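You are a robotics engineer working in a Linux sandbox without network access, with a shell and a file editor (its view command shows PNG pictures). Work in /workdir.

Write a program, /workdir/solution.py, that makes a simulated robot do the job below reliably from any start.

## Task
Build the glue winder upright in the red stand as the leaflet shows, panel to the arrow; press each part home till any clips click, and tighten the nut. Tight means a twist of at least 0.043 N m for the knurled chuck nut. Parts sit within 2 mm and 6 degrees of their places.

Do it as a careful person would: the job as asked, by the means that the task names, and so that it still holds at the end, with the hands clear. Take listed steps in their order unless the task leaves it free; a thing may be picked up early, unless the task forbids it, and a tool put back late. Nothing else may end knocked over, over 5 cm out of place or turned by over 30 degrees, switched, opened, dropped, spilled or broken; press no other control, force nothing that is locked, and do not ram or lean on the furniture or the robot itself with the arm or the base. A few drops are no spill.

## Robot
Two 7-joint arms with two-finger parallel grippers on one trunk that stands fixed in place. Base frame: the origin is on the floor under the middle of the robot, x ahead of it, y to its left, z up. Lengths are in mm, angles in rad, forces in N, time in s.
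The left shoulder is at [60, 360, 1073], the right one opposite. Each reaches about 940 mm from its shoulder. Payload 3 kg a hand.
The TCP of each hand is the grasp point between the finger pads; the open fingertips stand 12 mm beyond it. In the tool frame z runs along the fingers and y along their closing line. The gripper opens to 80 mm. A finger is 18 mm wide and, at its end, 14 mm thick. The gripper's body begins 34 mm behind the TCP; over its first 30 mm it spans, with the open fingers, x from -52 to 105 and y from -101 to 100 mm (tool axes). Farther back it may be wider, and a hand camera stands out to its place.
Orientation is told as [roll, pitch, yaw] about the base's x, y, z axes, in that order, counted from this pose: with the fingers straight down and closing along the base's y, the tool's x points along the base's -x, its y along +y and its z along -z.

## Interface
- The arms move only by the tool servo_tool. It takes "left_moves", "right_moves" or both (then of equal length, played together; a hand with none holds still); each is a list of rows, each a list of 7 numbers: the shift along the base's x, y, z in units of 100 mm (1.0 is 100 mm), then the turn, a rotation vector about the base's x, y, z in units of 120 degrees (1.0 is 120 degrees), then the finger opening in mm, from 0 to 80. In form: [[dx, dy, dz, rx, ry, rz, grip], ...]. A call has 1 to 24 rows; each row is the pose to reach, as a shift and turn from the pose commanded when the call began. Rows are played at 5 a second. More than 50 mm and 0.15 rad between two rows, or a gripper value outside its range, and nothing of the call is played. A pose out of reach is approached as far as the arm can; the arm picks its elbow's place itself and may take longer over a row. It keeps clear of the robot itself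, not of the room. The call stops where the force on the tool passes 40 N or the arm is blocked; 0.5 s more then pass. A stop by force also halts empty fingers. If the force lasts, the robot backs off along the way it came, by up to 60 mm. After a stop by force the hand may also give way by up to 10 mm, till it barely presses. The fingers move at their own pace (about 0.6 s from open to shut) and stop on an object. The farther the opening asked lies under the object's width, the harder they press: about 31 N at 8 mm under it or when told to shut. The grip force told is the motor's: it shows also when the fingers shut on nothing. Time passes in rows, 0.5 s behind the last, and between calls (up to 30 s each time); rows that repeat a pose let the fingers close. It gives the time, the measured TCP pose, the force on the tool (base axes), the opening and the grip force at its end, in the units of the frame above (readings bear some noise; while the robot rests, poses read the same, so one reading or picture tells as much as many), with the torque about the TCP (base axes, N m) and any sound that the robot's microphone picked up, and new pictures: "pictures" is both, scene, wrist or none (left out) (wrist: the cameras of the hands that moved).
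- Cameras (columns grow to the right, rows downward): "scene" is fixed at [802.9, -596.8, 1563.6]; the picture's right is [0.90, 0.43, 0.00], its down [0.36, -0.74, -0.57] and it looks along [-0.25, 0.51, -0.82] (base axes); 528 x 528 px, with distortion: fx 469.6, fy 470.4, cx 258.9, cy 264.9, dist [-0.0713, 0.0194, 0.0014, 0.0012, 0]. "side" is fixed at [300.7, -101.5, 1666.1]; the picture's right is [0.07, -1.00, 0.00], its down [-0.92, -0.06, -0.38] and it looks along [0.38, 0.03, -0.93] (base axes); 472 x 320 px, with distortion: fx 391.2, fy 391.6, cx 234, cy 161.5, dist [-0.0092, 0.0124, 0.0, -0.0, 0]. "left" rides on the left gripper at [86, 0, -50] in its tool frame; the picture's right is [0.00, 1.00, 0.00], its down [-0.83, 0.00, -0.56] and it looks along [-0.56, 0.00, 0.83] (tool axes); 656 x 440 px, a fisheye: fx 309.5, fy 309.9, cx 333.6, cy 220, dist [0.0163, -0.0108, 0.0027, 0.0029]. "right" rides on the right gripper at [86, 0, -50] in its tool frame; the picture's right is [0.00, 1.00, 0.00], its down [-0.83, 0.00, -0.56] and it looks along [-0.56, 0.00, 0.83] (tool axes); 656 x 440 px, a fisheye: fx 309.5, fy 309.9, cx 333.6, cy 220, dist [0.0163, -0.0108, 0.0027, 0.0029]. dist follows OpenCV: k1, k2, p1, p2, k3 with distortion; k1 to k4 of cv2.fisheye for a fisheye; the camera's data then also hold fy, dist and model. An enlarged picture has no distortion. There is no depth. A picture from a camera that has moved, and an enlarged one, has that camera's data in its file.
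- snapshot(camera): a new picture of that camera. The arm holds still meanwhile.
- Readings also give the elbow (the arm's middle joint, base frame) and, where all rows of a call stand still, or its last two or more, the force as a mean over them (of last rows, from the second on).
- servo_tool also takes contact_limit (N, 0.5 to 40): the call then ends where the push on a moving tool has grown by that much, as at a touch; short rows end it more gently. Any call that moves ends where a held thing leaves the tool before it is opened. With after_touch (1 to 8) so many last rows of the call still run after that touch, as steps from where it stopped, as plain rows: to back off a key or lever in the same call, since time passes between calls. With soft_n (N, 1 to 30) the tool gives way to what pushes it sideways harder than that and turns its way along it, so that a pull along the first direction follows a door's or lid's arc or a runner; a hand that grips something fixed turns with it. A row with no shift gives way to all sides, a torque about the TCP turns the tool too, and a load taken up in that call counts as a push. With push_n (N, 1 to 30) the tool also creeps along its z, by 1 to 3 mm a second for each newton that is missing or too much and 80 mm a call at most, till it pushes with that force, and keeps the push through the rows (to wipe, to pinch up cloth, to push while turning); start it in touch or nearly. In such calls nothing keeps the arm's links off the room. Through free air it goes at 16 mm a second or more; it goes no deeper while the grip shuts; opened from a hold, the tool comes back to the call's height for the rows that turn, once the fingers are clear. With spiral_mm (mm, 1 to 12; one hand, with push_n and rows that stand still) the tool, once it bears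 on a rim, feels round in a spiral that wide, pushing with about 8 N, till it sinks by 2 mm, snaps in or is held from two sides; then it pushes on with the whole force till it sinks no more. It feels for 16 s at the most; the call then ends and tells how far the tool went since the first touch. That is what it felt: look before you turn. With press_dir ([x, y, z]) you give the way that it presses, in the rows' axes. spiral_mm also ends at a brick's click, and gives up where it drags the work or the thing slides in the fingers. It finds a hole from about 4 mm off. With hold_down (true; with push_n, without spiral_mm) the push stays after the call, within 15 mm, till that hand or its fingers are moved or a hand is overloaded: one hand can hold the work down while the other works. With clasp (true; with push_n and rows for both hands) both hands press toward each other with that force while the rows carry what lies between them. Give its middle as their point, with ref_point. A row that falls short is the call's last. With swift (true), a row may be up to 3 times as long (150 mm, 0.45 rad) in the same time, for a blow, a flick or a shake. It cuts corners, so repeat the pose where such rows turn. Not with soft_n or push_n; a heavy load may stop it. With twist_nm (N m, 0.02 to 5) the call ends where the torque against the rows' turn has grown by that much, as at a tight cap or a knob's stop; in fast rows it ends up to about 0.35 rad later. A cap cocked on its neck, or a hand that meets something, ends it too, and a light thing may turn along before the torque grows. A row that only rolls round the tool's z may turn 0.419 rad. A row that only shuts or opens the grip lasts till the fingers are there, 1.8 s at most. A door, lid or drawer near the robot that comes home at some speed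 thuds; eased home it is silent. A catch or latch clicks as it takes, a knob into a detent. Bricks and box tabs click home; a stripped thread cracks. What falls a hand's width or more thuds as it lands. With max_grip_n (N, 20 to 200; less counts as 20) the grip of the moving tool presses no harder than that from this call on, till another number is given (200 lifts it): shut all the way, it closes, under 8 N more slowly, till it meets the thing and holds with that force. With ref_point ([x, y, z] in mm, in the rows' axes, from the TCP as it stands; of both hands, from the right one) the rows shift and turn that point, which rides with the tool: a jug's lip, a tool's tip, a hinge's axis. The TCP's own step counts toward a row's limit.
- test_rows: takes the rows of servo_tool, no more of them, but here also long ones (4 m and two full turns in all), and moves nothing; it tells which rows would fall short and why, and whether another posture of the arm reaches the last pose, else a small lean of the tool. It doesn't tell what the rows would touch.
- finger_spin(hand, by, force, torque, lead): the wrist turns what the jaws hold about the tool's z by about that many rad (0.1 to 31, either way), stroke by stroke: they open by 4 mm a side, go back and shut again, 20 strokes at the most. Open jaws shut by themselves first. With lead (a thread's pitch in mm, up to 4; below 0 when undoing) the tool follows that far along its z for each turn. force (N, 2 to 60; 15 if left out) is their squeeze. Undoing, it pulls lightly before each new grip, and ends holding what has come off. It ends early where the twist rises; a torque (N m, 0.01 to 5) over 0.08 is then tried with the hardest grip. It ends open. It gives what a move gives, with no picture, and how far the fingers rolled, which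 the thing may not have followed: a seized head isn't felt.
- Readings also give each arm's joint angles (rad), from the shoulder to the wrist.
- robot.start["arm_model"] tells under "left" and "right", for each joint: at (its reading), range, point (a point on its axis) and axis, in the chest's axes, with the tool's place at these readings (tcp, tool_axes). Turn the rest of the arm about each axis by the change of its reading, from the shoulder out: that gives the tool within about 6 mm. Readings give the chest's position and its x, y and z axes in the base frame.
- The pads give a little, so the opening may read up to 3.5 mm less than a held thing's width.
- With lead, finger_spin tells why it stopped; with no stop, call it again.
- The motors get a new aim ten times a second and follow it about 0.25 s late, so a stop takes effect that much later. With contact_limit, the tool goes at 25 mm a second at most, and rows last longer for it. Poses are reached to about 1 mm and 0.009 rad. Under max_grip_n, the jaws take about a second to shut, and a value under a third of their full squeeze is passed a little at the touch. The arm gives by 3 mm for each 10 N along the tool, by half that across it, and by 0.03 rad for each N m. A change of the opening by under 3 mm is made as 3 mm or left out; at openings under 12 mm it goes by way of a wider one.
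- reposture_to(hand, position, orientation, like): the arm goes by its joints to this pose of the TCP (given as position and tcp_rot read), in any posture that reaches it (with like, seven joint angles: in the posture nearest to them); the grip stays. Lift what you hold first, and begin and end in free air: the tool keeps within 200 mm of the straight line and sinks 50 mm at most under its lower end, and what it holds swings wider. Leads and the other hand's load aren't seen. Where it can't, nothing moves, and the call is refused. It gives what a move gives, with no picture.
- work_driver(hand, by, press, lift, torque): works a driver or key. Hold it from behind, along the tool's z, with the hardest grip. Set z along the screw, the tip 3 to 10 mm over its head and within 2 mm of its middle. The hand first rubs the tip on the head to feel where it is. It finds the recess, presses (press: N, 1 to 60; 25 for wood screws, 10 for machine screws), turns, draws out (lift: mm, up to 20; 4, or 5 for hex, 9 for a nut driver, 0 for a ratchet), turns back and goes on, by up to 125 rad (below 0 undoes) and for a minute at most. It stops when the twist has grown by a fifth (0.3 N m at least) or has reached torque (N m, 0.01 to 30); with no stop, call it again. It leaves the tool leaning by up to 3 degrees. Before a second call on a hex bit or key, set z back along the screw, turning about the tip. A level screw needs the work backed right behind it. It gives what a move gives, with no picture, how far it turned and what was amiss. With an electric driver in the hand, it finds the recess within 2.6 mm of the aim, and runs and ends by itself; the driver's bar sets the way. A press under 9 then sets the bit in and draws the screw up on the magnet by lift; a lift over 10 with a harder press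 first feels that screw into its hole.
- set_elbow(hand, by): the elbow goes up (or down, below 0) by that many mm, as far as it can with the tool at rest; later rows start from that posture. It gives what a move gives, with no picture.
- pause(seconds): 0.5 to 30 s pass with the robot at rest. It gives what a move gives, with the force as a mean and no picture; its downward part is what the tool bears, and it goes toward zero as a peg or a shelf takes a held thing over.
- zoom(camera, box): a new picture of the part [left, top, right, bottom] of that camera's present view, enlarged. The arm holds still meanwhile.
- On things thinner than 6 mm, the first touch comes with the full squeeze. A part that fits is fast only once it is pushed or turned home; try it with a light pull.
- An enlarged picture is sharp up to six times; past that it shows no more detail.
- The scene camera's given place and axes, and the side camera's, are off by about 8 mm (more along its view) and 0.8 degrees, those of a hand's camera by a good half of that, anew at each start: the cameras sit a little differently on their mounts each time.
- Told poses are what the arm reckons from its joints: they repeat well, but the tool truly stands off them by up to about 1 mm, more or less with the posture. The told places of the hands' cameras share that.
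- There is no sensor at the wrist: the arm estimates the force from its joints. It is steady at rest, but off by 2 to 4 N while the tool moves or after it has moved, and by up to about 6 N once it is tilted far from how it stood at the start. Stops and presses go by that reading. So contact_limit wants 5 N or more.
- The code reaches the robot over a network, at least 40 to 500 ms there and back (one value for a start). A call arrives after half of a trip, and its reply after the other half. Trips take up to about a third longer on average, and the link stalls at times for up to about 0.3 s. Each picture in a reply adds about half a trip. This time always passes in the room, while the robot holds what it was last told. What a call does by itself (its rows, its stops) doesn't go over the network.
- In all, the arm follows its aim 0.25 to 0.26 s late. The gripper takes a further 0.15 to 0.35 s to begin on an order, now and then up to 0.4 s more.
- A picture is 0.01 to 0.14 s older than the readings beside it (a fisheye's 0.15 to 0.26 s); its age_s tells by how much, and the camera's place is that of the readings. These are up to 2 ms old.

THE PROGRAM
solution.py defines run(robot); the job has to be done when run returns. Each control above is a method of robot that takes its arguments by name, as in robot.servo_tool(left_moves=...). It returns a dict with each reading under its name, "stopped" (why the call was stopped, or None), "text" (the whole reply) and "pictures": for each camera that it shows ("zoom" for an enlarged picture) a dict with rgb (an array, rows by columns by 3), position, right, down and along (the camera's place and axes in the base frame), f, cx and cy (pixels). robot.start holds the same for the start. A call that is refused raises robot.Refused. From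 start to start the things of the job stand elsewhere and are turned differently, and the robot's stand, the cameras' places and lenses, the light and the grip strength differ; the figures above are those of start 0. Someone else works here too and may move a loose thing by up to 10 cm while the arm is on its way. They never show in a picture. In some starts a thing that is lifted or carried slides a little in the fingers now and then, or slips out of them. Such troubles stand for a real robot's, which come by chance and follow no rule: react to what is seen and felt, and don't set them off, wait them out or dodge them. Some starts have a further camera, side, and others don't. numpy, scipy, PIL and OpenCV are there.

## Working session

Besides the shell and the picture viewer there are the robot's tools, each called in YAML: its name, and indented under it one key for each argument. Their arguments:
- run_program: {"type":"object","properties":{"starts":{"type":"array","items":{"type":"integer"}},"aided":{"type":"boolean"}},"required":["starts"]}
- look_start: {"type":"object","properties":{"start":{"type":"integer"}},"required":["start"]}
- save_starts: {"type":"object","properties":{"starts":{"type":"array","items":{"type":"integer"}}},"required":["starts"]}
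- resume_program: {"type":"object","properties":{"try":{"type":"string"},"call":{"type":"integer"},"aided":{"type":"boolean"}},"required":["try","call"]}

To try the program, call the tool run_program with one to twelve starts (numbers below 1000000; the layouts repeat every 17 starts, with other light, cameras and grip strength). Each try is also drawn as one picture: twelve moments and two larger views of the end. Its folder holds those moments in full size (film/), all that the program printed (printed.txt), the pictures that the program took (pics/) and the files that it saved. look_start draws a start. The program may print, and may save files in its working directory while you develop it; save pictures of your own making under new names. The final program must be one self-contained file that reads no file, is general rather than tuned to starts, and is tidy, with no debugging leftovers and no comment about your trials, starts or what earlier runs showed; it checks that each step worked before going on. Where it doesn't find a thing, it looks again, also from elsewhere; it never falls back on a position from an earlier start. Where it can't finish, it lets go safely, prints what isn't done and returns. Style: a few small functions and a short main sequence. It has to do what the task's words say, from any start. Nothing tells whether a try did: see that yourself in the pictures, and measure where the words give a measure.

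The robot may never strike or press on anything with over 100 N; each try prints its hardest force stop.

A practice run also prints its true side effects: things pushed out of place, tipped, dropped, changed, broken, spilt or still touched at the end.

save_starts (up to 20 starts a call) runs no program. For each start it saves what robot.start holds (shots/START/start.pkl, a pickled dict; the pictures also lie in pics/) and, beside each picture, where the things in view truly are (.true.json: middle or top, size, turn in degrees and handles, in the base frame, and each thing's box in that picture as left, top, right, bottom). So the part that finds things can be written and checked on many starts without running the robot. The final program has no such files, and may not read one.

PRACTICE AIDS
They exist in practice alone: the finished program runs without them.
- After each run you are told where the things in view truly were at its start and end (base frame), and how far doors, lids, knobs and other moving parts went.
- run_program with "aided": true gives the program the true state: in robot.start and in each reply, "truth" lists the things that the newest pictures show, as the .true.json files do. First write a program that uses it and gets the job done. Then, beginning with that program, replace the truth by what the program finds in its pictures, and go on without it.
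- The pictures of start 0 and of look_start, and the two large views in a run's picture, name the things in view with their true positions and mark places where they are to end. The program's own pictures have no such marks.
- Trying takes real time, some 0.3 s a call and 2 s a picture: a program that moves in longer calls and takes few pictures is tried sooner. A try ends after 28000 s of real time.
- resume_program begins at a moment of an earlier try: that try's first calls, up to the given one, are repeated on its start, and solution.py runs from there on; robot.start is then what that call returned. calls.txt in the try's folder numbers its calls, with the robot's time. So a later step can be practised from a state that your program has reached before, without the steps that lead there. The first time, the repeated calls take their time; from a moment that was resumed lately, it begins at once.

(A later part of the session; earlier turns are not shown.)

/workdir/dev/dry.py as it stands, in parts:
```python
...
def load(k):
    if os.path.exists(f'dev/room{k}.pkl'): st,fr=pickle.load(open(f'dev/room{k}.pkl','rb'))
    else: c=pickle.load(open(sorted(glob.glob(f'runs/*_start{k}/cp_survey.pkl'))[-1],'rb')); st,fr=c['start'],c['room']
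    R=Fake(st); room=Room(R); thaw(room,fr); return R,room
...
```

```bash
cd /workdir; cat src/c_models.py src/d_vision.py src/d_wsearch.py
```

```text
# ---------------------------------------------------------------- the kit and the gripper

def slab(z, wide, near, far):
    return outline(z, wide, far - near, 0) + (0, (near + far) / 2, 0)


def block(low, high, colour="steel"):
    size, foot = np.subtract(high, low), np.add(high, low)[:2] / 2
    return solid(colour, (0, 0), (0, *size[:2], 0), (size[2], *size[:2], 0), (size[2], 0), at=shift(*foot, low[2]))


def post(x, y, width, height):
    return solid("any", (0, width), (height, width), (height, 0), at=shift(x, y))


def at_pins(*profile):
    return [solid(*profile, at=shift(x=x)) for x in (-10.6, 10.6)]


def housing_shape():
    tube, bore, front = (32, 26, 4), (28.8, 22.8, 2.5), shift(y=-13) @ turn(X, 90)
    ribs = [item for z in np.arange(5.1, 21, 3) for item in ((z - 0.3, *tube), "any", (z + 0.3, *tube), "grey")]
    return Shape(solid("grey", (0, *bore), (0, *tube), *ribs, (90, *tube), (90, *bore), "any", (0, *bore)),
                 patch("black", [(-10, 25), (10, 25), (10, 84), (-10, 84)], front),
                 *[patch("blue", outline(0, 10), front @ shift(y=z, z=0.3)) for z in (33, 74)], dots=900)


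STAND = Shape(
    solid("red", (0, 70, 70, 6.1), (12.45, 70, 70, 6.1), (13.25, 68.4, 68.4, 5.3), (13.25, 44.6, 38.6, 10.1),
          (19.25, 44.6, 38.6, 10.1), (19.25, 32.45, 26.45, 4), (13.3, 32.45, 26.45, 4), (13.3, 0)),
    patch("white", [(-26, -22.1), (-19, -32.2), (-12, -22.1)], shift(z=13.25)), dots=900)

SHAPES = {
    "tail piece": Shape(solid(
        "black", (0, 0), (0, 32, 26, 4), (6.1, 32, 26, 4), (7.1, 30, 24, 3), (7.1, 28.4, 22.4, 2.7),
        (13.1, 28.4, 22.4, 2.7), (13.1, 25.9, 19.9, 1.5), (7.1, 25.9, 19.9, 1.5), (7.1, 0))),
    "contact board": Shape(solid(
        "blue", (0, 0), (0, 24.95, 19.15, 0.6), (2.3, 24.95, 19.15, 0.6), (2.3, 8.8), "steel", (3, 5.3), (3.2, 0))),
    "cell sleeve": Shape(
        solid("white", (0, 17), (0, 25, 18.75, 0), (27.1, 25, 18.75, 0), (27.1, 17), "any", (0, 17)),
        *at_pins("white", (27.1, 2.45), (40.4, 2.45), (41.8, 1), (41.8, 0))),
    "cell": Shape(solid(
        "green", (0, 0), (0, 16.45), (27.75, 16.45), "red", (32.3, 16.45), (32.3, 6), "steel", (33.8, 6), (33.8, 0))),
    "control board": Shape(
        solid("green", (0, 0), (0, 26.6, 19.4, 0.7), (2.45, 26.6, 19.4, 0.7), (2.45, 8, 8, 0),
              "black", (2.75, 8, 8, 0), (2.75, 0)),
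        *at_pins("green", (2.45, 3), (0, 3))),
    "motor mount": Shape(
        solid("orange", (0, 0), (0, 26.4, 19.25, 1.15), (13.9, 26.4, 19.25, 1.15), (13.9, 16, 12.5, 1),
              (5, 16, 12.5, 1), (5, 0)),
        *at_pins("orange", (13.9, 3.05), (0, 3.05))),
    "motor": Shape(solid(
        "black", (0, 0), (0, 15.45, 12.05, 3.5), (2.5, 15.45, 12.05, 3.5), "steel", (20.35, 15.45, 12.05, 3.5),
        (20.85, 14.45, 11.05, 3), (20.85, 4), "gold", (22.85, 4), (22.85, 0))),
    "gearbox": Shape(solid(
        "gold", (0, 0), (0, 18.4, 14.9, 2.7), (18.35, 18.4, 14.9, 2.7), (18.35, 3),
        "steel", (42.3, 3), (43.4, 1.6), (43.4, 0))),
    "bearing": Shape(solid(
        "steel", (0, 4.8), (0, 12.7), (5.2, 12.7), (5.2, 10.05), "blue", (5.2, 6.55), "steel", (5.2, 4.8), (0, 4.8))),
    "housing": housing_shape(),
    "nose piece": Shape(solid(
        "black", (0, 4.4), (0, 28.3, 22.25, 3), (5.85, 28.3, 22.25, 3), (5.85, 32, 26, 4), (9.9, 32, 26, 4),
        (10.9, 30, 24, 3), (10.9, 10.3), "steel", (10.9, 4.4), "black", (0, 4.4))),
    "chuck body": Shape(solid(
        "gold", (0, 5), (0, 12.65), (10, 12.65), (10, 9.1), (18.7, 9.1), (18.7, 5.5), (0, 5))),
    "collet": Shape(solid(
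        "steel", (0, 0), (0, 4.9), (9.45, 4.9), "copper", (9.45, 6.3), (13.15, 6.3), (13.15, 3.85), (11, 2.2), (11, 0))),
    "rod": Shape(solid("steel", (0, 0), (0, 1.86), (89.7, 1.86), (94.2, 1.45), (94.2, 0))),
    "nut": Shape(solid("blue", (0, 9), (0, 15.95), (15.6, 15.95), (15.6, 5.6), (14.6, 3), (0, 9))),
}

FINGER = Shape(
    solid("black", slab(-4.9, 0, 5, 5), slab(-4.9, 17.1, 0, 9.45), slab(10.45, 17.1, 0, 9.45), slab(12.5, 10.65, 0, 9.45),
          slab(12.5, 0, 5, 5)),
    solid("white", slab(-4.9, 17.1, 9.45, 14.4), slab(10.45, 17.1, 9.45, 14.2), slab(12.5, 10.65, 9.45, 14.2),
          slab(12.5, 0, 12, 12)),
    solid("white", slab(-37.2, 19.7, 17.8, 28.4), slab(-22.05, 21, 17.4, 25.1), slab(-4.9, 17.1, 8.15, 15.65)),
    solid("white", slab(-37.2, 19.7, 11.5, 17.8), slab(-23.2, 21, 11.5, 17.4), slab(-22.05, 20.3, 12.7, 17.4),
          slab(-22.05, 0, 15, 15)), spacing=0.7)
PAD = np.array([[-8.7, 0, -4.7], [-8.7, 0, 10.3], [-5.8, 0, 12.55], [5.8, 0, 12.55], [8.7, 0, 10.3], [8.7, 0, -4.7]])
HAND = np.array([[(-21, -102, -100), (21, 102, -34)], [(-53, -20, -78), (-20, 20, -41)], [(70, -14, -84), (97, 14, -46)],
                 [(97, -14, -78), (108, 14, -55)], [(20, -9, -100), (80, 9, -66)], [(-46, -46, -150), (46, 46, -100)]], float)
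PALM = Shape(*[block(*box) for box in HAND[:5]], spacing=50)

ROD_IN_HOLDER = Shape(solid("grey", (0, 13), (24, 13), (24, 3)), solid("any", (24, 1.86), (94.2, 1.86), (94.2, 0)))
BOLTS = Shape(block((-11, -53, 0), (11, 53, 3)), *[post(0, y, 9, 7) for y in (-44.5, 44.5)], dots=500)
BOARD = Shape(solid("any", (0, 140, 260, 6), (5, 140, 260, 6), (5, 0)), spacing=4)
POSTS = {"left board": Shape(post(35, -98, 12, 12.5), post(-35, 30, 12, 12.5), dots=150),
         "right board": Shape(post(-35, -97, 10, 12.5), post(35, -97, 16, 10), post(35, -38, 17, 12), post(-35, 97, 13, 29))}
LEAFLET = Shape(solid("any", (-2, 0), (-2, 420, 326, 0), (0, 420, 326, 0), (0, 0), at=turn(X, 54) @ shift(y=163)),
                patch("white", [(-210, 0), (210, 0), (210, 10), (-210, 10)], turn(X, 54)), spacing=8, dots=2500)
NEXT_KIT = Shape(block((270, 6, 0), (372, 98, 5)), block((288, 30, 5), (352, 78, 24)), block((420, 22, 0), (560, 85, 35)),
                 solid("any", slab(0, 440, 168, 400), slab(270, 440, 364, 400), at=shift(x=488)), spacing=100, dots=4000)


# ---------------------------------------------------------------- seeing

SLANTS = 8


def colour_maps(rgb):
    """For each colour, how well each pixel agrees with it, from 0 to 1."""
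    hue, saturation, brightness = cv2.split(cv2.cvtColor(np.clip(rgb / 255, 0, 1), cv2.COLOR_RGB2HSV))
    channels = ((hue + 30) % 360 - 30, 8), (saturation, 0.12), (brightness, 0.08)
    return [np.prod([np.clip(1 + np.minimum(values - low, high - values) / soft, 0, 1)
                     for (values, soft), (low, high) in zip(channels, ranges)], axis=0) for ranges in COLOURS.values()]


def edge_maps(image):
    """For each slant, how clearly an edge of that slant passes by each pixel, from 0 to 1."""
    right, down = cv2.Sobel(image, -1, 1, 0) / 8, cv2.Sobel(image, -1, 0, 1) / 8
    slants = np.arange(SLANTS, dtype=np.float32) * np.pi / SLANTS
    slopes = np.array([np.linalg.norm(right * np.cos(a) + down * np.sin(a), axis=2) for a in slants])
    edges = np.maximum(slopes - 1.5 * np.roll(slopes, SLANTS // 2, axis=0) - 0.004, 0) / (slopes + 0.03)
    return [cv2.GaussianBlur(each, (0, 0), 0.8) for each in edges]


class View:
    """An enlarged picture, the camera's pose on what carries it, and the things that may stand in its way."""

    def __init__(self, picture, carrier, mount, screens=()):
        self.focal, self.centre = picture["f"], np.array([picture["cx"], picture["cy"]])
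        self.carrier, self.mount, self.screens = carrier, Thing(None, mount), list(screens)
        self.image = cv2.GaussianBlur(np.log(picture["rgb"].astype(np.float32) + 25), (0, 0), 1.0)
        self.maps = {}

    @property
    def camera(self):
        return self.carrier @ self.mount.pose

    @property
    def eye(self):
        return self.camera[:3, 3]

    def pixels(self, points):
        local = apply(inverse(self.camera), points)
        return local[..., :2] / np.maximum(local[..., 2:], 1) * self.focal + self.centre

    def point_at(self, pixel, height):
        ray = self.camera[:3, :3] @ np.r_[(pixel - self.centre) / self.focal, 1]
        return self.eye + ray * (height - self.eye[2]) / min(ray[2], -0.05)

    def scale(self, point):
        """Pixels per mm at this point."""
        return self.focal / max((point - self.eye) @ self.camera[:3, 2], 1)

    def shows(self, points, thing=None):
        """Which of these points (of the thing) lie in the picture with nothing in their way."""
        pixels = self.pixels(points)
        shown = np.all((pixels > 4) & (pixels < np.array(self.image.shape[1::-1]) - 5), axis=1)
        for screen in self.screens:
            if thing is None or screen.shape is not thing.shape:
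                shown[shown] = ~screen.hides(self.eye, points[shown])
        return shown

    def edges(self, thing):
        """The numbers of the thing's edge points that show, and how much each counts."""
        chosen, weights = thing.shape.edges_from(apply(inverse(thing.pose), self.eye))
        shown = self.shows(apply(thing.pose, thing.shape.points[chosen]), thing)
        return chosen[shown], weights[shown]

    def trace(self, thing, chosen):
        """These edge points in the room and in the picture, and the way across each edge in the picture."""
        points = apply(thing.pose, thing.shape.points[chosen])
        pixels = self.pixels(points)
        along = self.pixels(points + 0.01 * thing.shape.tangents[chosen] @ thing.pose[:3, :3].T) - pixels
        return points, pixels, unit(along[:, ::-1] * (1, -1))

    def nearest_edges(self, pixels, across, width):
        """How many pixels across from each place the picture has its best edge, and how sure that is (0 to 1)."""
        steps = np.arange(-int(3 * width) - 3, int(3 * width) + 4)
        lines = pixels[:, None] + steps[None, :, None] * across[:, None]
        beside = across[:, None, ::-1] * (2, -2)
        profile = sum(cv2.remap(self.image, (lines + k * beside).astype(np.float32), None, cv2.INTER_LINEAR,
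                                borderMode=cv2.BORDER_REPLICATE) for k in (-1, 0, 1)) / 3
        slope = np.linalg.norm(profile[:, 2:] - profile[:, :-2], axis=2)
        before, here, after = slope[:, :-2], slope[:, 1:-1], slope[:, 2:]
        offsets = steps[2:-2] + np.clip((before - after) / np.minimum(2 * (before - 2 * here + after), -1e-9), -0.5, 0.5)
        peaks = (here >= before) & (here > after) & (here > 0.02)
        sure = peaks * here / (here + 0.08) * np.exp(-(offsets / width) ** 2 / 2)
        return offsets[np.arange(len(pixels)), sure.argmax(axis=1)], sure.max(axis=1)

    def evidence(self, grain):
        """The edge and colour maps of the picture, shrunk by about this many pixels to one, and the exact factor."""
        shrink = min(1.0, 1.5 ** -np.round(np.log(grain) / np.log(1.5)))
        if shrink not in self.maps:
            small = cv2.resize(self.image, None, fx=shrink, fy=shrink, interpolation=cv2.INTER_AREA)
            self.maps[shrink] = (np.array(edge_maps(small) + colour_maps(np.exp(small) - 25)) * 255).astype(np.uint8)
        return self.maps[shrink], shrink

    def colour_dots(self, thing, chosen):
        """The pixels, maps and weights of those of these dots that show; each colour counts about the same."""
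        points = apply(thing.pose, thing.shape.dots[chosen])
        shown = self.shows(points, thing)
        colours = thing.shape.dot_colours[chosen][shown]
        weights = 1 / (np.bincount(colours, minlength=1)[colours] + 3)
        return self.pixels(points[shown]), SLANTS + colours, weights / max(weights.sum(), 1e-9)

    def colour_share(self, thing):
        """How well the picture has the thing's colours where they belong, from 0 to 1."""
        pixels, layers, weights = self.colour_dots(thing, thing.shape.dots_from(apply(inverse(thing.pose), self.eye)))
        if not len(pixels):
            return 0.0
        rgb = np.exp(self.image[tuple(np.round(pixels[:, ::-1]).astype(int).T)]) - 25
        return np.array(colour_maps(rgb[None]))[layers - SLANTS, 0, np.arange(len(rgb))] @ weights

    def match(self, thing, reach, grain=0.35):
        """How well the thing fits the picture at best when shifted by up to reach (mm), and that shift in pixels."""
        chosen, counts, dots = thing.shape.sketch_from(apply(inverse(thing.pose), self.eye))
        points, pixels, across = self.trace(thing, chosen)
        shown = self.shows(points, thing)
        if shown.sum() < 6:
            return 0.0, np.zeros(2)
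        slants = np.round(np.arctan2(across[:, 1], across[:, 0]) / np.pi * SLANTS).astype(int) % SLANTS
        dot_pixels, dot_layers, dot_weights = self.colour_dots(thing, dots)
        scale = self.scale(thing.middle)
        maps, shrink = self.evidence(grain * scale)
        span = int(reach * scale * shrink) + 1
        cells = np.round((np.r_[pixels[shown], dot_pixels] + 0.5) * shrink - 0.5).astype(int)[:, ::-1]
        low, high = cells.min(axis=0) - span, cells.max(axis=0) + span + 1
        piece = np.pad(maps[:, max(low[0], 0):high[0], max(low[1], 0):high[1]],
                       [(0, 0), *np.maximum(np.c_[-low, high - maps.shape[1:]], 0)])
        windows = np.lib.stride_tricks.sliding_window_view(piece, (2 * span + 1, 2 * span + 1), axis=(1, 2))
        windows = windows[(np.r_[slants[shown], dot_layers], *(cells - low - span).T)]
        edges = np.einsum("n,nij->ij", (counts[shown] / counts[shown].sum()).astype(np.float32), windows[:shown.sum()])
        colours = np.einsum("n,nij->ij", dot_weights.astype(np.float32), windows[shown.sum():])
        scores = edges / 255 * (0.3 + 0.7 * colours / 255) * np.sqrt(counts[shown].sum() / counts.sum())
        best = np.unravel_index(scores.argmax(), scores.shape)
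        return scores[best], (np.array(best[::-1]) - span) / shrink


def slack(frame, shifts, degrees):
    """How far a pose may be off, along and about the axes of a frame."""
    return frame, np.r_[np.broadcast_to(shifts, 3), np.radians(np.broadcast_to(degrees, 3))]


def levers(frame, points, ways):
    """How far points move along these ways for each shift and turn of the frame."""
    return np.c_[ways @ frame[:3, :3], np.cross(points - frame[:3, 3], ways) @ frame[:3, :3]]


def fit(sights, loose, reaches=(), widths=(0.5, 0.4, 0.3, 0.2, 0.15, 0.1, 0.1)):
    """Moves the loose things and camera mounts till the edges of each (view, thing) lie on those of the picture.

    First each thing is matched as a whole within the reaches, then edge by edge within the widths.
    Gives for each sight the share of its edges that was found, or nan where it hardly shows."""
    columns = {item: slice(6 * i, 6 * i + 6) for i, item in enumerate(loose)}
    stiffness = np.concatenate([spread for _, spread in loose.values()]) ** -2.0
    moved = np.zeros(len(stiffness))
    for round_, width in enumerate((*reaches, *widths), -len(reaches)):
        if round_ in (-len(reaches), 0, 4):
            edges = [view.edges(thing) for view, thing in sights]
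        normal, pull, shares = np.diag(stiffness), -stiffness * moved, np.full(len(sights), np.nan)
        for i, ((view, thing), (chosen, weights)) in enumerate(zip(sights, edges)):
            if len(chosen) < 6:
                continue
            points, pixels, across = view.trace(thing, chosen)
            scale = view.scale(points.mean(axis=0))
            if round_ < 0:
                score, offset = view.match(thing, width, max(min(width / 8, 0.35), width / 25))
                reach, offsets, sure = 1.5 * scale, across @ offset, np.full(len(chosen), score ** 2)
            else:
                reach = max(width * scale, 0.7)
                offsets, sure = view.nearest_edges(pixels, across, reach)
            ways = np.c_[across, -np.sum(across * (pixels - view.centre), axis=1) / view.focal] @ view.camera[:3, :3].T
            slopes = np.zeros((len(chosen), len(moved)))
            if thing in loose:
                slopes[:, columns[thing]] = levers(loose[thing][0], points, ways)
            if view.mount in loose:
                slopes[:, columns[view.mount]] = -levers(view.carrier @ loose[view.mount][0], points, ways)
            weighted = slopes.T * sure * weights * (scale / (2 * reach)) ** 2
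            normal, pull = normal + weighted @ slopes, pull + weighted @ offsets / scale
            shares[i] = sure @ weights / weights.sum()
        step = np.linalg.solve(normal, pull)
        moved += step
        for item, (frame, _) in loose.items():
            item.pose = frame @ nudge(step[columns[item]]) @ inverse(frame) @ item.pose
    return shares


def lock_on(sights, loose, reach):
    """A fit from that far off. It is made twice, as it may first catch on the edges next to the right ones."""
    fit(sights, loose, (reach, 2.5), (0.5, 0.4, 0.3))
    return fit(sights, loose, (1.2,), (0.25, 0.2, 0.15, 0.1, 0.1))


def best_of(views, thing, changes, play, degrees, reach):
    """Locks the thing on to the views. If it shows badly, it is also tried after each change of its pose."""
    best, at = 0.0, thing.pose
    for change in (np.eye(4), *changes):
        trial = Thing(thing.shape, at @ about(thing.shape.dots.mean(axis=0), change))
        shares = lock_on([(view, trial) for view in views], {trial: slack(pose(trial.middle), play, degrees)}, reach)
        shown = [share * view.colour_share(trial) for share, view in zip(shares, views) if np.isfinite(share)]
        score = np.sum(shown) / max(len(shown), 1)
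        if score > 1.1 * best:
            best, thing.pose = score, trial.pose
        if best > 0.45:
            return


# ---------------------------------------------------------------- finding things

def resting(shape, rest, yaw, at):
    """The shape with its weight over the point and its lowest spot at that height."""
    dots = apply(turn(Z, yaw) @ rest, shape.dots)
    return Thing(shape, shift(*(at - np.r_[dots[:, :2].mean(axis=0), dots[:, 2].min()])) @ turn(Z, yaw) @ rest)


def turned(thing, degrees):
    """The thing, turned about the vertical through its middle."""
    return Thing(thing.shape, about(thing.middle, turn(Z, degrees)) @ thing.pose)


def likely_places(view, size, colour, height):
    """Points at this height where the picture has the colour and edges that run in more than one direction."""
    scale = view.scale(view.point_at(np.array(view.image.shape[1::-1]) / 2, height))
    maps, shrink = view.evidence(0.7 * scale)
    blurred = np.array([cv2.GaussianBlur(np.float32(each) / 255, (0, 0), size * scale * shrink)
                        for each in (*maps[:SLANTS], maps[SLANTS + list(COLOURS).index(colour)])])
    heat = np.minimum(blurred[:SLANTS // 2], blurred[SLANTS // 2:SLANTS]).mean(axis=0) * np.minimum(blurred[-1] * 8, 1)
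    peaks = np.argwhere((heat == cv2.dilate(heat, np.ones((9, 9)))) & (heat > 0.006))
    places = np.reshape([view.point_at((peak[::-1] + 0.5) / shrink, height)
                         for peak in peaks[np.argsort(-heat[tuple(peaks.T)])]], (-1, 3))
    return places[view.shows(places)]


def best_match(view, things, reach, grain):
    """That of the things which fits the view best when shifted level by up to reach, so shifted, with its score."""
    (score, offset), thing = max(((view.match(thing, reach, grain), thing) for thing in things), key=lambda pair: pair[0][0])
    place = view.point_at(view.pixels(thing.middle) + offset, thing.middle[2])
    return score, Thing(thing.shape, pose(place - thing.middle) @ thing.pose)


def confirm(thing, views, play=(3, 3, 8), lean=6):
    """Fits the thing to all views that show it, the first one first, and tells how well it shows in them."""
    def loose():
        return {thing: slack(pose(thing.middle), play, (lean, lean, 6))}

    fit([(views[0], thing)], loose(), widths=(1.2, 0.8, 0.6, 0.4))
    views = [view for view in views if view.shows(thing.dots[::5], thing).mean() > 0.6]
    if not views:
        return 0.0
    cameras = {view.mount: slack(view.mount.pose, 0.5, 0.05) for view in views}
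    shares = fit([(view, thing) for view in views], {**loose(), **cameras}, (np.max(play), 2))
    for mount, (was, _) in cameras.items():
        mount.pose = was
    return np.mean(np.nan_to_num(shares) * [view.colour_share(thing) for view in views]) * (1 if len(views) > 1 else 0.8)


def search(views, shape, colour, stances, height, allowed=lambda point: True, effort=1, mark=None):
    """The likeliest poses of the shape in these views, for some (rest, yaw), each with its score and the best first.

    The mark is the height up to which it catches the eye, if not all of it does."""
    things, matches, found = [resting(shape, rest, yaw, height * Z) for rest, yaw in stances], [], []
    striking = shape.dots if mark is None else shape.dots[shape.dots[:, 2] < mark]
    spots = [apply(thing.pose, striking.mean(axis=0)) for thing in things]
    size = np.linalg.norm(apply(things[-1].pose, striking)[:, :2].std(axis=0))
    for view in views:
        places = filter(allowed, likely_places(view, np.clip(size / 2, 3, 9), colour, height))
        for place in itertools.islice(places, effort * max(3, 20 // len(stances))):
            there = [Thing(shape, pose(view.point_at(view.pixels(place), spot[2]) - spot) @ thing.pose)
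                     for spot, thing in zip(spots, things)]
            matches.append((*best_match(view, there, 4 + size, max(size / 20, 0.6)), view))
    for score, thing, view in sorted(matches, key=lambda match: -match[0])[:6 * effort]:
        if score > 0.15 and not any(good > 0.35 and np.linalg.norm(thing.middle - other.middle) < 12 for good, other in found):
            found.append((confirm(thing, [view] + [other for other in views if other is not view]), thing))
    return sorted(found, key=lambda pair: -pair[0])
```

```bash
cd /workdir; tail -75 runs/035_start35/log.txt | cut -c1-200; ls runs/035_start35 | tail -20; cat runs/035_start35/printed.txt | tail
```

```text
  back 1000 off [1.07 0.74 0.82] 0.1 tz 12 F [-0.3 -1.1  2.8] 24.3 0.1
  grip 1000 off [1.07 0.64 0.82] -0.1 tz 10 F [-0.3 -1.1  2.7] 15.6 20.8
fine 1000 off [1.17 0.64 0.52] -0.1 tz 10 F [-0.2 -1.2  5.1] 15.6 20.3
       [125.0, -130.0, -46.0] [-0.84  1.17  7.69]
fine 1010 off [ 1.34 -0.15  0.34] 0.0 tz -2 F [ 1.5 -1.2  5.7] 15.6 21.4
       [115.0, -131.0, -46.0] [-0.84  0.17  7.69]
fine 1020 off [1.23 0.56 0.26] 0.1 tz -4 F [ 0.7 -1.5  4.2] 15.6 20.7
       [105.0, -132.0, -46.0] [-0.84  1.17  7.69]
fine 1030 off [1.04 0.17 0.18] 0.1 tz -0 F [ 1.3 -0.6  4.9] 15.6 21.1
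       [95.0, -132.0, -46.0] [-0.84  1.17  7.69]
fine 1040 off [1.27 0.28 0.3 ] 0.1 tz 5 F [-0.4 -1.4  5. ] 15.6 21.2
       [86.0, -132.0, -45.0] [0.16 2.17 7.69]
fine 1050 off [ 1.61 -0.12  0.32] -0.0 tz 3 F [-0.4 -0.1  5.6] 15.6 20.7
       [75.0, -132.0, -45.0] [0.16 1.17 7.69]
fine 1060 off [ 1.67 -0.33  0.14] -0.2 tz -4 F [ 0.2 -0.1  4.6] 15.6 19.9
       [65.0, -131.0, -45.0] [1.16 1.17 7.69]
fine 1070 off [ 1.45 -0.45  0.06] 0.0 tz -2 F [ 0.  -1.8  4.1] 15.6 21.3
       [55.0, -131.0, -45.0] [1.16 1.17 7.69]
fine 1080 off [ 1.14 -0.39  0.38] 0.1 tz 7 F [0.8 0.4 3.6] 15.6 20.4
       [46.0, -131.0, -45.0] [1.16 1.17 7.69]
fine 1090 off [ 0.84 -0.04  0.4 ] 0.0 tz -5 F [1.5 0.1 3.1] 15.6 20.6
       [35.0, -132.0, -45.0] [1.16 2.17 7.69]
fine 1100 off [ 1.24 -0.21  0.33] 0.1 tz 7 F [ 0.3 -0.6  4.1] 15.6 21.0
       [26.0, -135.0, -46.0] [2.16 1.17 7.69]
  back 1100 off [1.07 0.74 0.43] -0.2 tz 10 F [0.4 0.  2.1] 23.6 0.0
  grip 1100 off [0.97 0.84 0.43] -0.2 tz 9 F [0.5 0.  2.2] 15.6 17.0
fine 1100 off [1.07 0.84 0.03] -0.2 tz 8 F [0.7 0.  4.2] 15.6 17.1
       [31.0, -130.0, -46.0] [-0.84  1.17  7.69]
fine 1110 off [0.84 0.45 0.05] -0.3 tz -10 F [ 0.9 -0.4  4.2] 15.6 17.1
       [21.0, -136.0, -46.0] [-0.84  1.17  7.69]
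fine 1120 off [1.53 0.16 0.57] -0.0 tz -9 F [ 1.3 -1.1  3.2] 15.6 17.1
       [11.0, -140.0, -46.0] [0.16 1.17 7.69]
fine 1130 off [0.44 0.87 0.49] -0.0 tz -12 F [ 0.9 -1.9  2.9] 15.6 17.6
       [3.0, -141.0, -46.0] [-0.84  1.17  7.69]
fine 1140 off [0.57 0.78 0.41] -0.2 tz 14 F [ 0.8 -0.5  2.8] 14.4 18.2
       [17.0, -128.0, -45.0] [-1.84  3.17  8.69]
fine 1150 off [0.81 0.88 0.43] 0.1 tz -3 F [-0.5 -0.3  1.8] 14.4 18.2
       [7.0, -137.0, -46.0] [-0.84  4.17  7.69]
fine 1160 off [1.37 0.17 0.25] 0.1 tz -8 F [-0.1 -0.2  3.8] 14.4 18.0
       [0.0, -144.0, -47.0] [0.16 3.17 7.69]
fine 1170 off [1.15 0.25 0.47] 0.2 tz -11 F [0.  0.9 1.8] 15.2 20.5
       [0.0, -144.0, -47.0] [1.16 3.17 8.69]
fine 1180 off [0.64 0.61 0.59] 0.2 tz -14 F [0.6 0.4 1.4] 15.6 21.0
       [3.0, -141.0, -46.0] [1.16 1.17 8.69]
fine 1190 off [ 0.84 -0.04  0.51] 0.1 tz 13 F [1.1 0.3 2. ] 14.4 18.1
       [12.0, -132.0, -46.0] [1.16 3.17 8.69]
fine 1200 off [1.14 0.09 0.53] 0.1 tz -11 F [-0.2 -0.1  1.4] 14.4 18.3
       [4.0, -141.0, -46.0] [2.16 3.17 8.69]
  back 1200 off [1.27 0.64 1.33] -0.2 tz 14 F [ 0.4 -0.8  3. ] 24.5 0.0
  grip 1200 off [1.37 0.74 1.23] -0.2 tz 12 F [ 0.6 -0.7  2.9] 14.4 20.7
fine 1200 off [1.47 0.74 0.93] -0.2 tz 16 F [ 0.6 -0.6  5.1] 14.4 20.6
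       [15.0, -130.0, -45.0] [-0.84  1.17  7.69]
fine 1210 off [1.44 0.55 0.85] 0.0 tz 3 F [0.5 0.3 3.3] 14.4 20.7
       [5.0, -139.0, -46.0] [-0.84  1.17  7.69]
fine 1220 off [1.33 0.76 0.98] 0.3 tz -21 F [ 1.  -0.6  4.5] 14.6 20.8
       [-3.0, -147.0, -47.0] [-0.84  2.17  7.69]
fine 1230 off [1.04 0.37 0.5 ] -0.0 tz -10 F [1.4 0.3 4.5] 15.4 21.7
       [1.0, -143.0, -47.0] [-0.84  2.17  7.69]
fine 1240 off [ 1.47 -0.02  0.62] 0.0 tz 12 F [0.5 0.4 2.5] 14.8 19.4
       [13.0, -132.0, -46.0] [-1.84  3.17  7.69]
fine 1250 off [1.41 0.38 0.44] 0.1 tz 4 F [ 1.1 -1.1  2.3] 14.4 18.6
       [8.0, -137.0, -46.0] [-0.84  4.17  7.69]
fine 1260 off [1.57 0.07 0.46] 0.4 tz -3 F [-0.2  0.2  3.2] 14.4 18.5
       [0.0, -144.0, -47.0] [0.16 3.17 7.69]
fine 1270 off [1.35 0.25 0.68] 0.1 tz -1 F [1.1 0.6 2.3] 15.2 20.0
       [0.0, -144.0, -47.0] [1.16 3.17 8.69]
fine 1280 off [ 1.04 -0.19  0.5 ] 0.2 tz 9 F [1.5 0.6 1.7] 15.6 21.5
       [3.0, -141.0, -46.0] [1.16 1.17 8.69]
fine 1290 off [ 1.24 -0.04  0.72] 0.1 tz -4 F [-0.4 -0.2  1. ] 14.6 17.6
       [12.0, -133.0, -46.0] [2.16 3.17 8.69]
fine 1300 off [1.04 0.49 0.54] 0.3 tz -4 F [ 0.5 -0.1  3.2] 14.4 18.6
       [3.0, -141.0, -46.0] [2.16 4.17 7.69]
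[16.0, -128.0, -46.0] chuc [  0.4  -1.6 129.5]/0.0 coll [  0.4  -1.6 136.5]/3.0 rod [ -1.    1.1 176.5]/5.0 nut [ -0.3  -0.9 138.5]/0.0
 sight 816 moved [ 0.84 -0.64  2.05  0.96 -6.95 -0.14] build [-0.83  0.15  1.33] in stand [   0.06   -0.57  129.13    0.15   -0.5  -118.72] last [  0.77  -1.03 127.76  -7.51  -1.31   0.22] 0.64
 seen [  -0.45    0.25   11.33    0.41   -0.22 -118.74] 0.64 chuc [  1.1  -1.1 128.1]/0.0 coll [  1.1  -1.1 135.1]/3.0 rod [ -0.3   1.6 175.1]/5.0 nut [  0.4  -0.4 137.1]/0.0
d656_s.pkl
d661_m.jpg
d661_m.pkl
d673_s.jpg
d673_s.pkl
d676_s.jpg
d676_s.pkl
d682_s.jpg
d682_s.pkl
d689_s.jpg
d689_s.pkl
d816_s.jpg
d816_s.pkl
film
film.png
log.txt
pics
printed.txt
rec.pkl
solution.py
```

View /workdir/runs/035_start35/film.png

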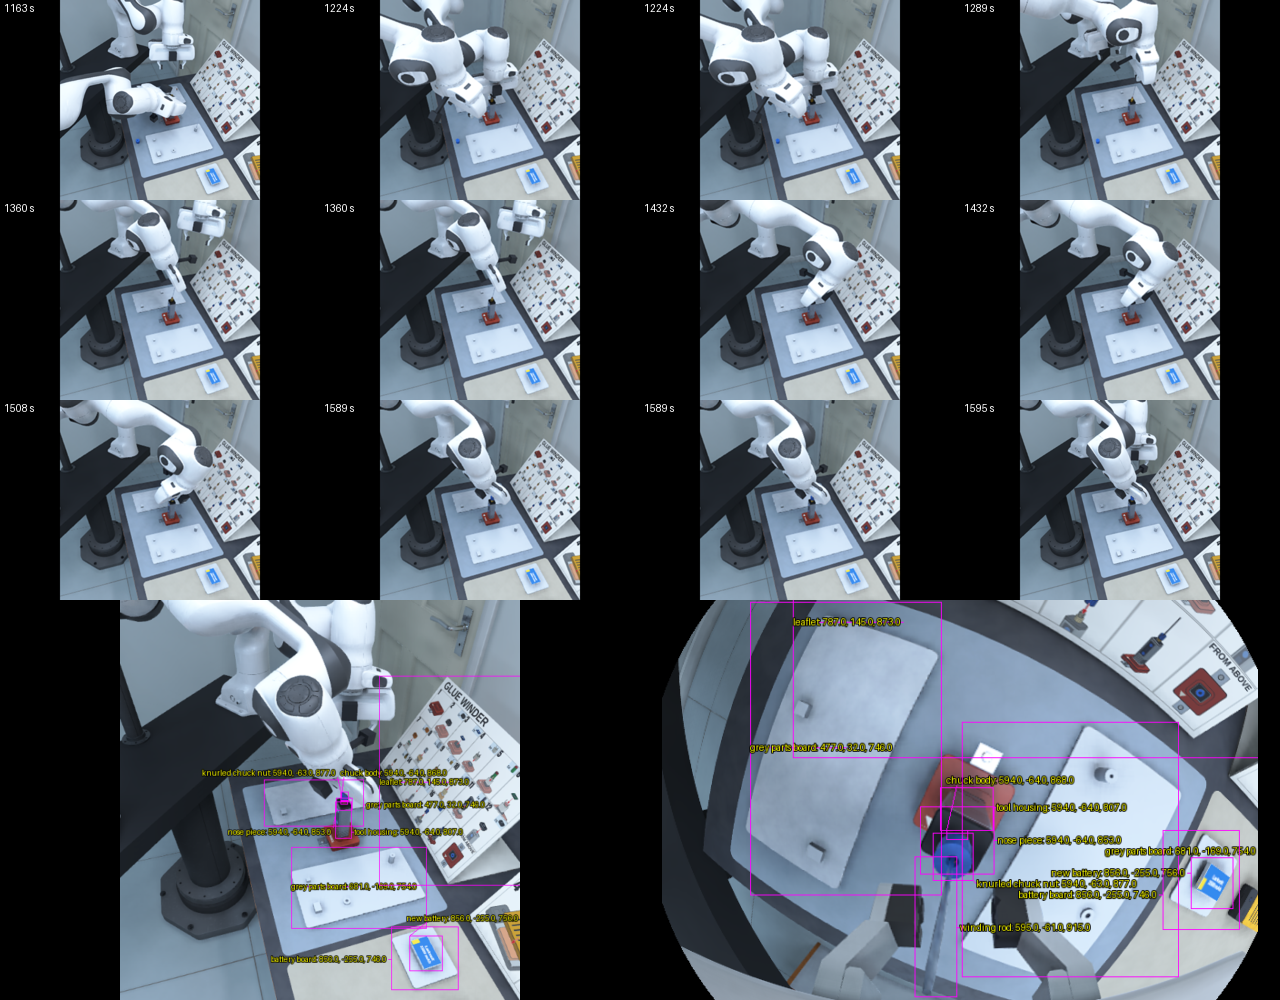

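```bash
cd /workdir; ls runs/035_start35/film; ls shots | head -30; python3 - <<'E'
import json,glob
f=sorted(glob.glob('shots/0/pics/*true.json'))
print(f)
d=json.load(open(f[0]))
print(type(d), d.keys() if isinstance(d,dict) else len(d))
for t in (d['things'] if isinstance(d,dict) else d): print({k:v for k,v in t.items() if k!='box'})
E
```

```text
00_1163s.png
01_1224s.png
02_1224s.png
03_1289s.png
04_1360s.png
05_1360s.png
06_1432s.png
07_1432s.png
08_1508s.png
09_1589s.png
10_1589s.png
11_1595s.png
0
1
10
11
12
13
14
15
16
2
3
4
5
6
7
8
9
['shots/0/pics/000_left.true.json', 'shots/0/pics/000_right.true.json', 'shots/0/pics/000_scene.true.json', 'shots/0/pics/000_side.true.json']
<class 'dict'> dict_keys(['time_s', 'things'])
{'name': 'tail piece', 'centre': [647.0, 50.0, 752.0], 'size': [32.0, 26.0, 14.0], 'yaw': -79.0, 'tilt': 0, 'foot_top_z': [745.0, 759.0]}
{'name': 'blue contact board', 'centre': [506.0, -57.0, 754.0], 'size': [25.0, 19.0, 3.0], 'yaw': -43.0, 'tilt': 0, 'foot_top_z': [753.0, 756.0]}
{'name': 'round cell', 'centre': [392.0, -25.0, 748.0], 'size': [16.0, 16.0, 34.0], 'yaw': -52.0, 'tilt': 90, 'foot_top_z': [738.0, 758.0]}
{'name': 'green control board', 'centre': [541.0, 85.0, 754.0], 'size': [27.0, 19.0, 3.0], 'yaw': -43.0, 'tilt': 0, 'foot_top_z': [753.0, 756.0]}
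{'name': 'drive motor', 'centre': [582.0, -88.0, 751.0], 'size': [15.0, 12.0, 23.0], 'yaw': -93.0, 'tilt': 0, 'foot_top_z': [740.0, 763.0]}
{'name': 'gearbox', 'centre': [595.0, -139.0, 761.0], 'size': [19.0, 15.0, 43.0], 'yaw': -68.0, 'tilt': 0, 'foot_top_z': [740.0, 783.0]}
{'name': 'ball bearing', 'centre': [666.0, -225.0, 755.0], 'size': [13.0, 13.0, 5.0], 'yaw': -45.0, 'tilt': 0, 'foot_top_z': [753.0, 758.0]}
{'name': 'winding rod', 'centre': [804.0, -88.0, 792.0], 'size': [2.0, 2.0, 94.0], 'yaw': -45.0, 'tilt': 1, 'foot_top_z': [745.0, 839.0]}
{'name': 'cell sleeve', 'centre': [511.0, -163.0, 750.0], 'size': [25.0, 19.0, 42.0], 'yaw': -99.0, 'tilt': 90, 'foot_top_z': [740.0, 759.0]}
{'name': 'motor mount', 'centre': [666.0, 112.0, 751.0], 'size': [27.0, 19.0, 14.0], 'yaw': 6.0, 'tilt': 15, 'foot_top_z': [740.0, 762.0]}
{'name': 'tool housing', 'centre': [763.0, -18.0, 756.0], 'size': [32.0, 26.0, 90.0], 'yaw': -158.0, 'tilt': 93, 'foot_top_z': [740.0, 771.0]}
{'name': 'nose piece', 'centre': [716.0, -274.0, 756.0], 'size': [32.0, 26.0, 11.0], 'yaw': -45.0, 'tilt': 0, 'foot_top_z': [750.0, 761.0]}
{'name': 'chuck body', 'centre': [786.0, -365.0, 746.0], 'size': [13.0, 13.0, 19.0], 'yaw': 10.0, 'tilt': 102, 'foot_top_z': [738.0, 755.0]}
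{'name': 'knurled chuck nut', 'centre': [628.0, -275.0, 748.0], 'size': [16.0, 16.0, 16.0], 'yaw': -78.0, 'tilt': 0, 'foot_top_z': [740.0, 756.0]}
{'name': 'grey parts board', 'centre': [547.0, 39.0, 746.0], 'size': [140.0, 260.0, 13.0], 'yaw': -43.0, 'tilt': 0, 'foot_top_z': [740.0, 753.0]}
{'name': 'leaflet', 'centre': [843.0, 135.0, 873.0], 'size': [420.0, 193.0, 265.0], 'yaw': -41.0, 'tilt': 0, 'foot_top_z': [740.0, 1005.0]}
```

```bash
cd /workdir; grep -n "rod \[" runs/035_start35/log.txt | cut -c1-220; grep -h "rod \[\|SEATED rod\|SEATED collet" runs/03[1-4]_start35/log.txt | cut -c1-200 | head -50; sed -n '/rod left\|rod right/,/checkpoint rod/p' runs/035_start35/log.txt | cut -c1-200
```

```text
51:SEATED rod [-0.44  0.32  1.87 -6.19  0.97 30.19]
60:SEATED rod [-0.14 -0.06 -0.33 -6.42  1.08 30.23]
74:  peck rod [  -0.44    0.     76.95   -0.21   -0.15 -118.51] h -3.05 [1.7 0.4 2.3]
81:nut rests at 12.89 chuc [  0.4  -0.2 129.5]/2.0 coll [  1.1  -0.9 136.5]/3.0 rod [ -1.7  -3.9 176.5]/5.0 nut [  0.4  -0.2 141.5]/2.0
87:    [-101.0, -132.0, -46.0] 6.5]/3.0 rod [  1.9   5.3 176.5]/5.0 nut [  1.1   1.9 141.5]/3.0
91:    [141.0, -131.0, -45.0] 6.5]/3.0 rod [  4.    4.6 176.5]/4.0 nut [  1.8   2.6 140.5]/2.0
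95:    [28.0, -131.0, -45.0] 6.5]/3.0 rod [  4.7   3.9 176.5]/6.0 nut [  1.1   1.9 140.5]/2.0
99:    [-90.0, -131.0, -45.0] 6.5]/4.0 rod [  4.7   3.9 176.5]/6.0 nut [  1.1   1.9 140.5]/2.0
103:    [153.0, -131.0, -45.0] 6.5]/4.0 rod [  4.    4.6 176.5]/7.0 nut [  1.8   1.2 139.5]/2.0
107:    [30.0, -132.0, -45.0] 6.5]/5.0 rod [  5.4   6.  176.5]/7.0 nut [  1.8   2.6 139.5]/2.0
111:    [-88.0, -131.0, -45.0] 6.5]/4.0 rod [  4.7   3.9 176.5]/6.0 nut [  0.4   2.6 139.5]/2.0
115:    [162.0, -132.0, -45.0] 6.5]/5.0 rod [  5.4   6.  176.5]/8.0 nut [  1.1   3.3 138.5]/3.0
119:    [124.0, -132.0, -46.0] 6.5]/4.0 rod [ -0.3   4.6 176.5]/5.0 nut [ -1.    1.2 138.5]/2.0
192:[16.0, -128.0, -46.0] chuc [  0.4  -1.6 129.5]/0.0 coll [  0.4  -1.6 136.5]/3.0 rod [ -1.    1.1 176.5]/5.0 nut [ -0.3  -0.9 138.5]/0.0
194: seen [  -0.45    0.25   11.33    0.41   -0.22 -118.74] 0.64 chuc [  1.1  -1.1 128.1]/0.0 coll [  1.1  -1.1 135.1]/3.0 rod [ -0.3   1.6 175.1]/5.0 nut [  0.4  -0.4 137.1]/0.0
SEATED collet [ 0.11 -0.03  0.52 -1.38 -0.23 58.58]
SEATED rod [-0.32 -0.18 -0.53 -0.31  4.98 30.53]
  peck rod [  0.4   -0.17  76.85  -0.44   0.1  179.83] h -3.15 [ 1.5 -1.1  3. ]
nut rests at -5.40 chuc [  1.    1.6 127.8]/1.0 coll [  1.    1.6 134.8]/2.0 rod [ -0.4   4.3 174.8]/5.0 nut [  1.    1.6 139.8]/1.0
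SEATED collet [ 0.33 -0.24  0.46 -1.63 -0.3  59.41]
SEATED rod [ 0.42 -0.22 -0.63 -6.2   0.83 30.77]
SEATED rod [ 0.51 -0.4  -0.63 -6.35  0.29 30.49]
SEATED rod [ 0.55 -0.42 -1.12 -6.28  0.21 30.34]
SEATED collet [-0.06 -0.48  0.13 -1.65 -0.68 58.94]
SEATED rod [ 0.51  0.29  0.96 -5.92  1.3  29.91]
  peck rod [ 0.31 -0.04 77.75 -0.07 -0.1  61.26] h -2.25 [0.8 0.1 1.8]
nut rests at 13.32 chuc [  0.9   0.4 127.7]/1.0 coll [  0.9   0.4 134.7]/2.0 rod [  3.7  -1.2 174.6]/4.0 nut [  0.9   0.4 139.7]/1.0
SEATED collet [ 0.38 -0.55  0.14 -1.75 -0.42 58.64]
SEATED rod [ 0.4   0.59  2.51 -5.59 -0.65 30.18]
SEATED rod [-0.38  0.15 -0.6  -5.64  2.37 30.59]
  peck rod [-0.84 -0.68 77.63  0.06 -0.12 58.27] h -2.37 [ 1.1 -0.3  2.5]
nut rests at 13.47 chuc [  1.6  -0.3 127.4]/1.0 coll [  1.6  -0.3 134.4]/3.0 rod [  3.7   3.1 174.4]/5.0 nut [  1.6  -0.3 139.4]/1.0
 open tq [-3. 21.  0.] F [1.5 0.4 0.2] yaw [135.0, -130.0, -46.0] chuc [  0.9  -1.  127.4]/0.0 coll [  0.9  -1.  134.4]/2.0 rod [  2.3   1.7 175.4]/4.0 nut [  0.9  -1.  139.4]/0.0
 open tq [-8.  7.  7.] F [-0.2  1.2  1.5] yaw [-15.0, -130.0, -46.0] chuc [  0.9  -1.  127.4]/0.0 coll [  0.9  -1.  134.4]/3.0 rod [  1.6  -4.7 175.4]/5.0 nut [  0.9  -1.  138.4]/0.0
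 open tq [-12.  11.  -4.] F [0.4 0.9 0.8] yaw [-149.0, -128.0, -45.0] chuc [  0.1  -0.3 127.4]/0.0 coll [  0.1  -0.3 134.4]/2.0 rod [  0.2   2.4 175.4]/5.0 nut [  0.1  -0.3 138.4]/0.0
 open tq [-5.  3. 11.] F [1.  0.3 0.9] yaw [74.0, -128.0, -45.0] chuc [  0.1  -0.3 127.4]/0.0 coll [  0.1  -0.3 134.4]/2.0 rod [  0.2   2.4 175.4]/4.0 nut [  0.1  -0.3 138.4]/0.0
 open tq [-13. -19. -14.] F [-1.1  0.8 -0.4] yaw [-61.0, -126.0, -45.0] chuc [  0.1  -0.3 127.4]/1.0 coll [ -0.6  -1.  134.4]/3.0 rod [ -2.    3.1 175.4]/5.0 nut [ -0.6   0.4 137.4]/1.0
 open tq [-9. -6.  5.] F [0.1 0.1 0.4] yaw [164.0, -126.0, -45.0] chuc [  0.1  -0.3 127.4]/0.0 coll [ -0.6  -1.  134.4]/0.0 rod [ -1.3  -0.4 175.4]/1.0 nut [  0.1  -0.3 137.4]/0.0
 open tq [-3.  0.  4.] F [-0.3  0.4  0.5] yaw [30.0, -126.0, -45.0] chuc [  0.1  -0.3 127.4]/0.0 coll [  0.1  -0.3 134.4]/3.0 rod [  0.9   3.1 174.4]/5.0 nut [  0.1  -0.3 137.4]/0.0
 open tq [-11.  10.  18.] F [0.7 0.4 0.5] yaw [-105.0, -128.0, -45.0] chuc [  0.9  -1.  127.4]/0.0 coll [  0.9  -1.  134.4]/3.0 rod [  1.6   2.4 174.4]/5.0 nut [  0.9  -1.  137.4]/0.0
 open tq [-29. -12. -16.] F [0.1 1.2 3. ] yaw [-136.0, -127.0, -45.0] chuc [-14.7  -2.4 128.4]/9.0 coll [-15.4  -1.7 135.4]/12.0 rod [-24.6  -3.9 174.4]/14.0 nut [-16.1  -2.4 137.4]/9.0
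 open tq [45. 27.  8.] F [ 0.9 -0.9  3. ] yaw [-130.0, -120.0, -45.0] chuc [  1.5  -8.8 128.4]/5.0 coll [  1.6  -8.8 135.4]/8.0 rod [  2.3 -16.7 174.3]/11.0 nut [  0.8  -9.5 137.4]/5.0
 open tq [46.  9. 12.] F [ 0.1 -1.7  2.3] yaw [-135.0, -137.0, 134.0] chuc [123.2  -0.1  16.4]/102.0 coll [130.2  -0.1  14.4]/99.0 rod [171.2   1.3   9.4]/97.0 nut [133.1  -0.1  14.4]/102.0
 open tq [37.  7.  9.] F [-0.7 -1.5  2.3] yaw [-135.0, -137.0, 134.0] chuc [123.2  -0.1  16.4]/102.0 coll [130.2  -0.1  14.4]/99.0 rod [171.2   1.3   9.4]/97.0 nut [133.1  -0.1  14.4]/102.0
 open tq [56. 12. -4.] F [-0.2 -1.1  3.3] yaw [-135.0, -137.0, 134.0] chuc [123.2  -0.1  16.4]/102.0 coll [130.2  -0.1  14.4]/99.0 rod [171.2   1.3   9.4]/97.0 nut [133.1  -0.1  14.4]/102.0
 seen [ -0.29   8.79   7.38  13.91   0.87 176.19] 0.10 chuc [122.7  -0.2  16.5]/102.0 coll [129.8  -0.2  14.5]/99.0 rod [170.8   1.1   9.5]/97.0 nut [132.6  -0.2  14.5]/102.0
rod right 30/0 last []
 measure rod True moved [ 0.38 -0.42  4.88] 1.3 [726.32 -77.16 748.2    0.     0.    -5.29] low 2.55 vs truth [ 0.33 -0.16  3.3 ] yaw -46.0 tilt 1.0
rod right 30/0 last []
    home_in [1.17 0.56 2.45] [ 1.1 -0.2  3.2] None
    home_in [0.57 0.06 0.15] [0.2 0.6 0.6] None
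  width 1.3 of 1.9 34.4
 sight 629 moved [-0.72 -0.39 -0.73 -0.72  1.07  0.15] build [-0.03  0.82  0.46] in stand [  0.82  -0.72 148.09  -2.56   0.46  30.08] last [  0.73  -1.16 127.64  -1.55  -0.58   0.01] 0.59
checkpoint over rod call 629 t None cpu 15 MB 293
 sight 632 moved [-0.03 -0.02 -0.57  0.11 -0.25  0.1 ] build [-0.58 -0.02 -0.08] in stand [  1.17  -0.39 143.86  -1.57  -0.17  30.17] last [  0.88  -1.15 127.7   -1.56  -0.47   0.01] 0.61
  peck collet [ 0.09 -0.08 10.87  0.08 -0.12 30.16] h -2.28 [ 0.5 -0.1  3.5]
   press from 4.16
   press gone [ 0.1  0.4 -1.7] lag [1.07 0.33 0.47] [ 0.6 -1.  -0.9] 1.3 0.3
   press gone [ 0.2  0.2 -2.3] lag [1.24 0.41 2.23] [ 0.6 -1.5  1.8] 1.3 0.2
   press gone [ 0.7  0.7 -2.6] lag [1.88 1.05 3.21] [ 0.4 -1.4  5. ] 1.3 0.2
   press gone [-0.5  0.2 -2.9] lag [1.32 1.37 4.11] [ 0.9 -1.6  6.6] 1.3 0.2
 sight 643 moved [ 0.17 -0.11 -0.05 -5.26  2.33  0.05] build [ 0.33 -0.32  0.19] in stand [  0.4   -0.72 129.95  -7.85   0.93  30.17] last [  0.86  -1.1  127.69  -1.57  -0.46   0.01] 0.55
SEATED rod [-0.44  0.32  1.87 -6.19  0.97 30.19]
    home_in [1.08 0.39 2.45] [0.4 0.2 1.8] None
    home_in [ 0.48  0.09 -0.05] [1.8 0.1 1.8] None
   press gone [-0.2  0.1 -2.2] lag [1.03 0.46 0.7 ] [-0.3  0.3  0.3] 0.0 0.3
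   press gone [ 0.1  0.2 -4. ] lag [1.19 0.63 1.4 ] [-1.1  0.4  3.1] 0.0 0.3
   press gone [-0.4  0.1 -4.2] lag [1.26 0.81 3.16] [-0.3  0.4  5.8] 0.0 0.3
   press gone [-0.2  1.1 -4.7] lag [1.44 1.93 3.86] [-0.4  0.4  8. ] 0.0 0.3
   press gone [-0.5  0.2 -4.9] lag [1.27 1.86 4.86] [-0.1  1.2  9.8] 0.0 0.4
 sight 656 moved [-0.49 -0.79  0.45 -0.2   0.15  0.04] build [-0.54 -0.14  0.51] in stand [  0.65  -1.08 127.75  -8.09   1.03  30.2 ] last [  0.79  -1.02 127.69  -1.58  -0.48   0.01] 0.44
SEATED rod [-0.14 -0.06 -0.33 -6.42  1.08 30.23]
nose [  0.5  -0.4 112.2]/0.0 chuc [  0.5  -0.4 127.2]/0.0 coll [  0.5  -0.4 134.2]/6.0 nut [  85.8 -179.1    6.7]/0.0
checkpoint rod call 656 t None cpu 20 MB 302
```

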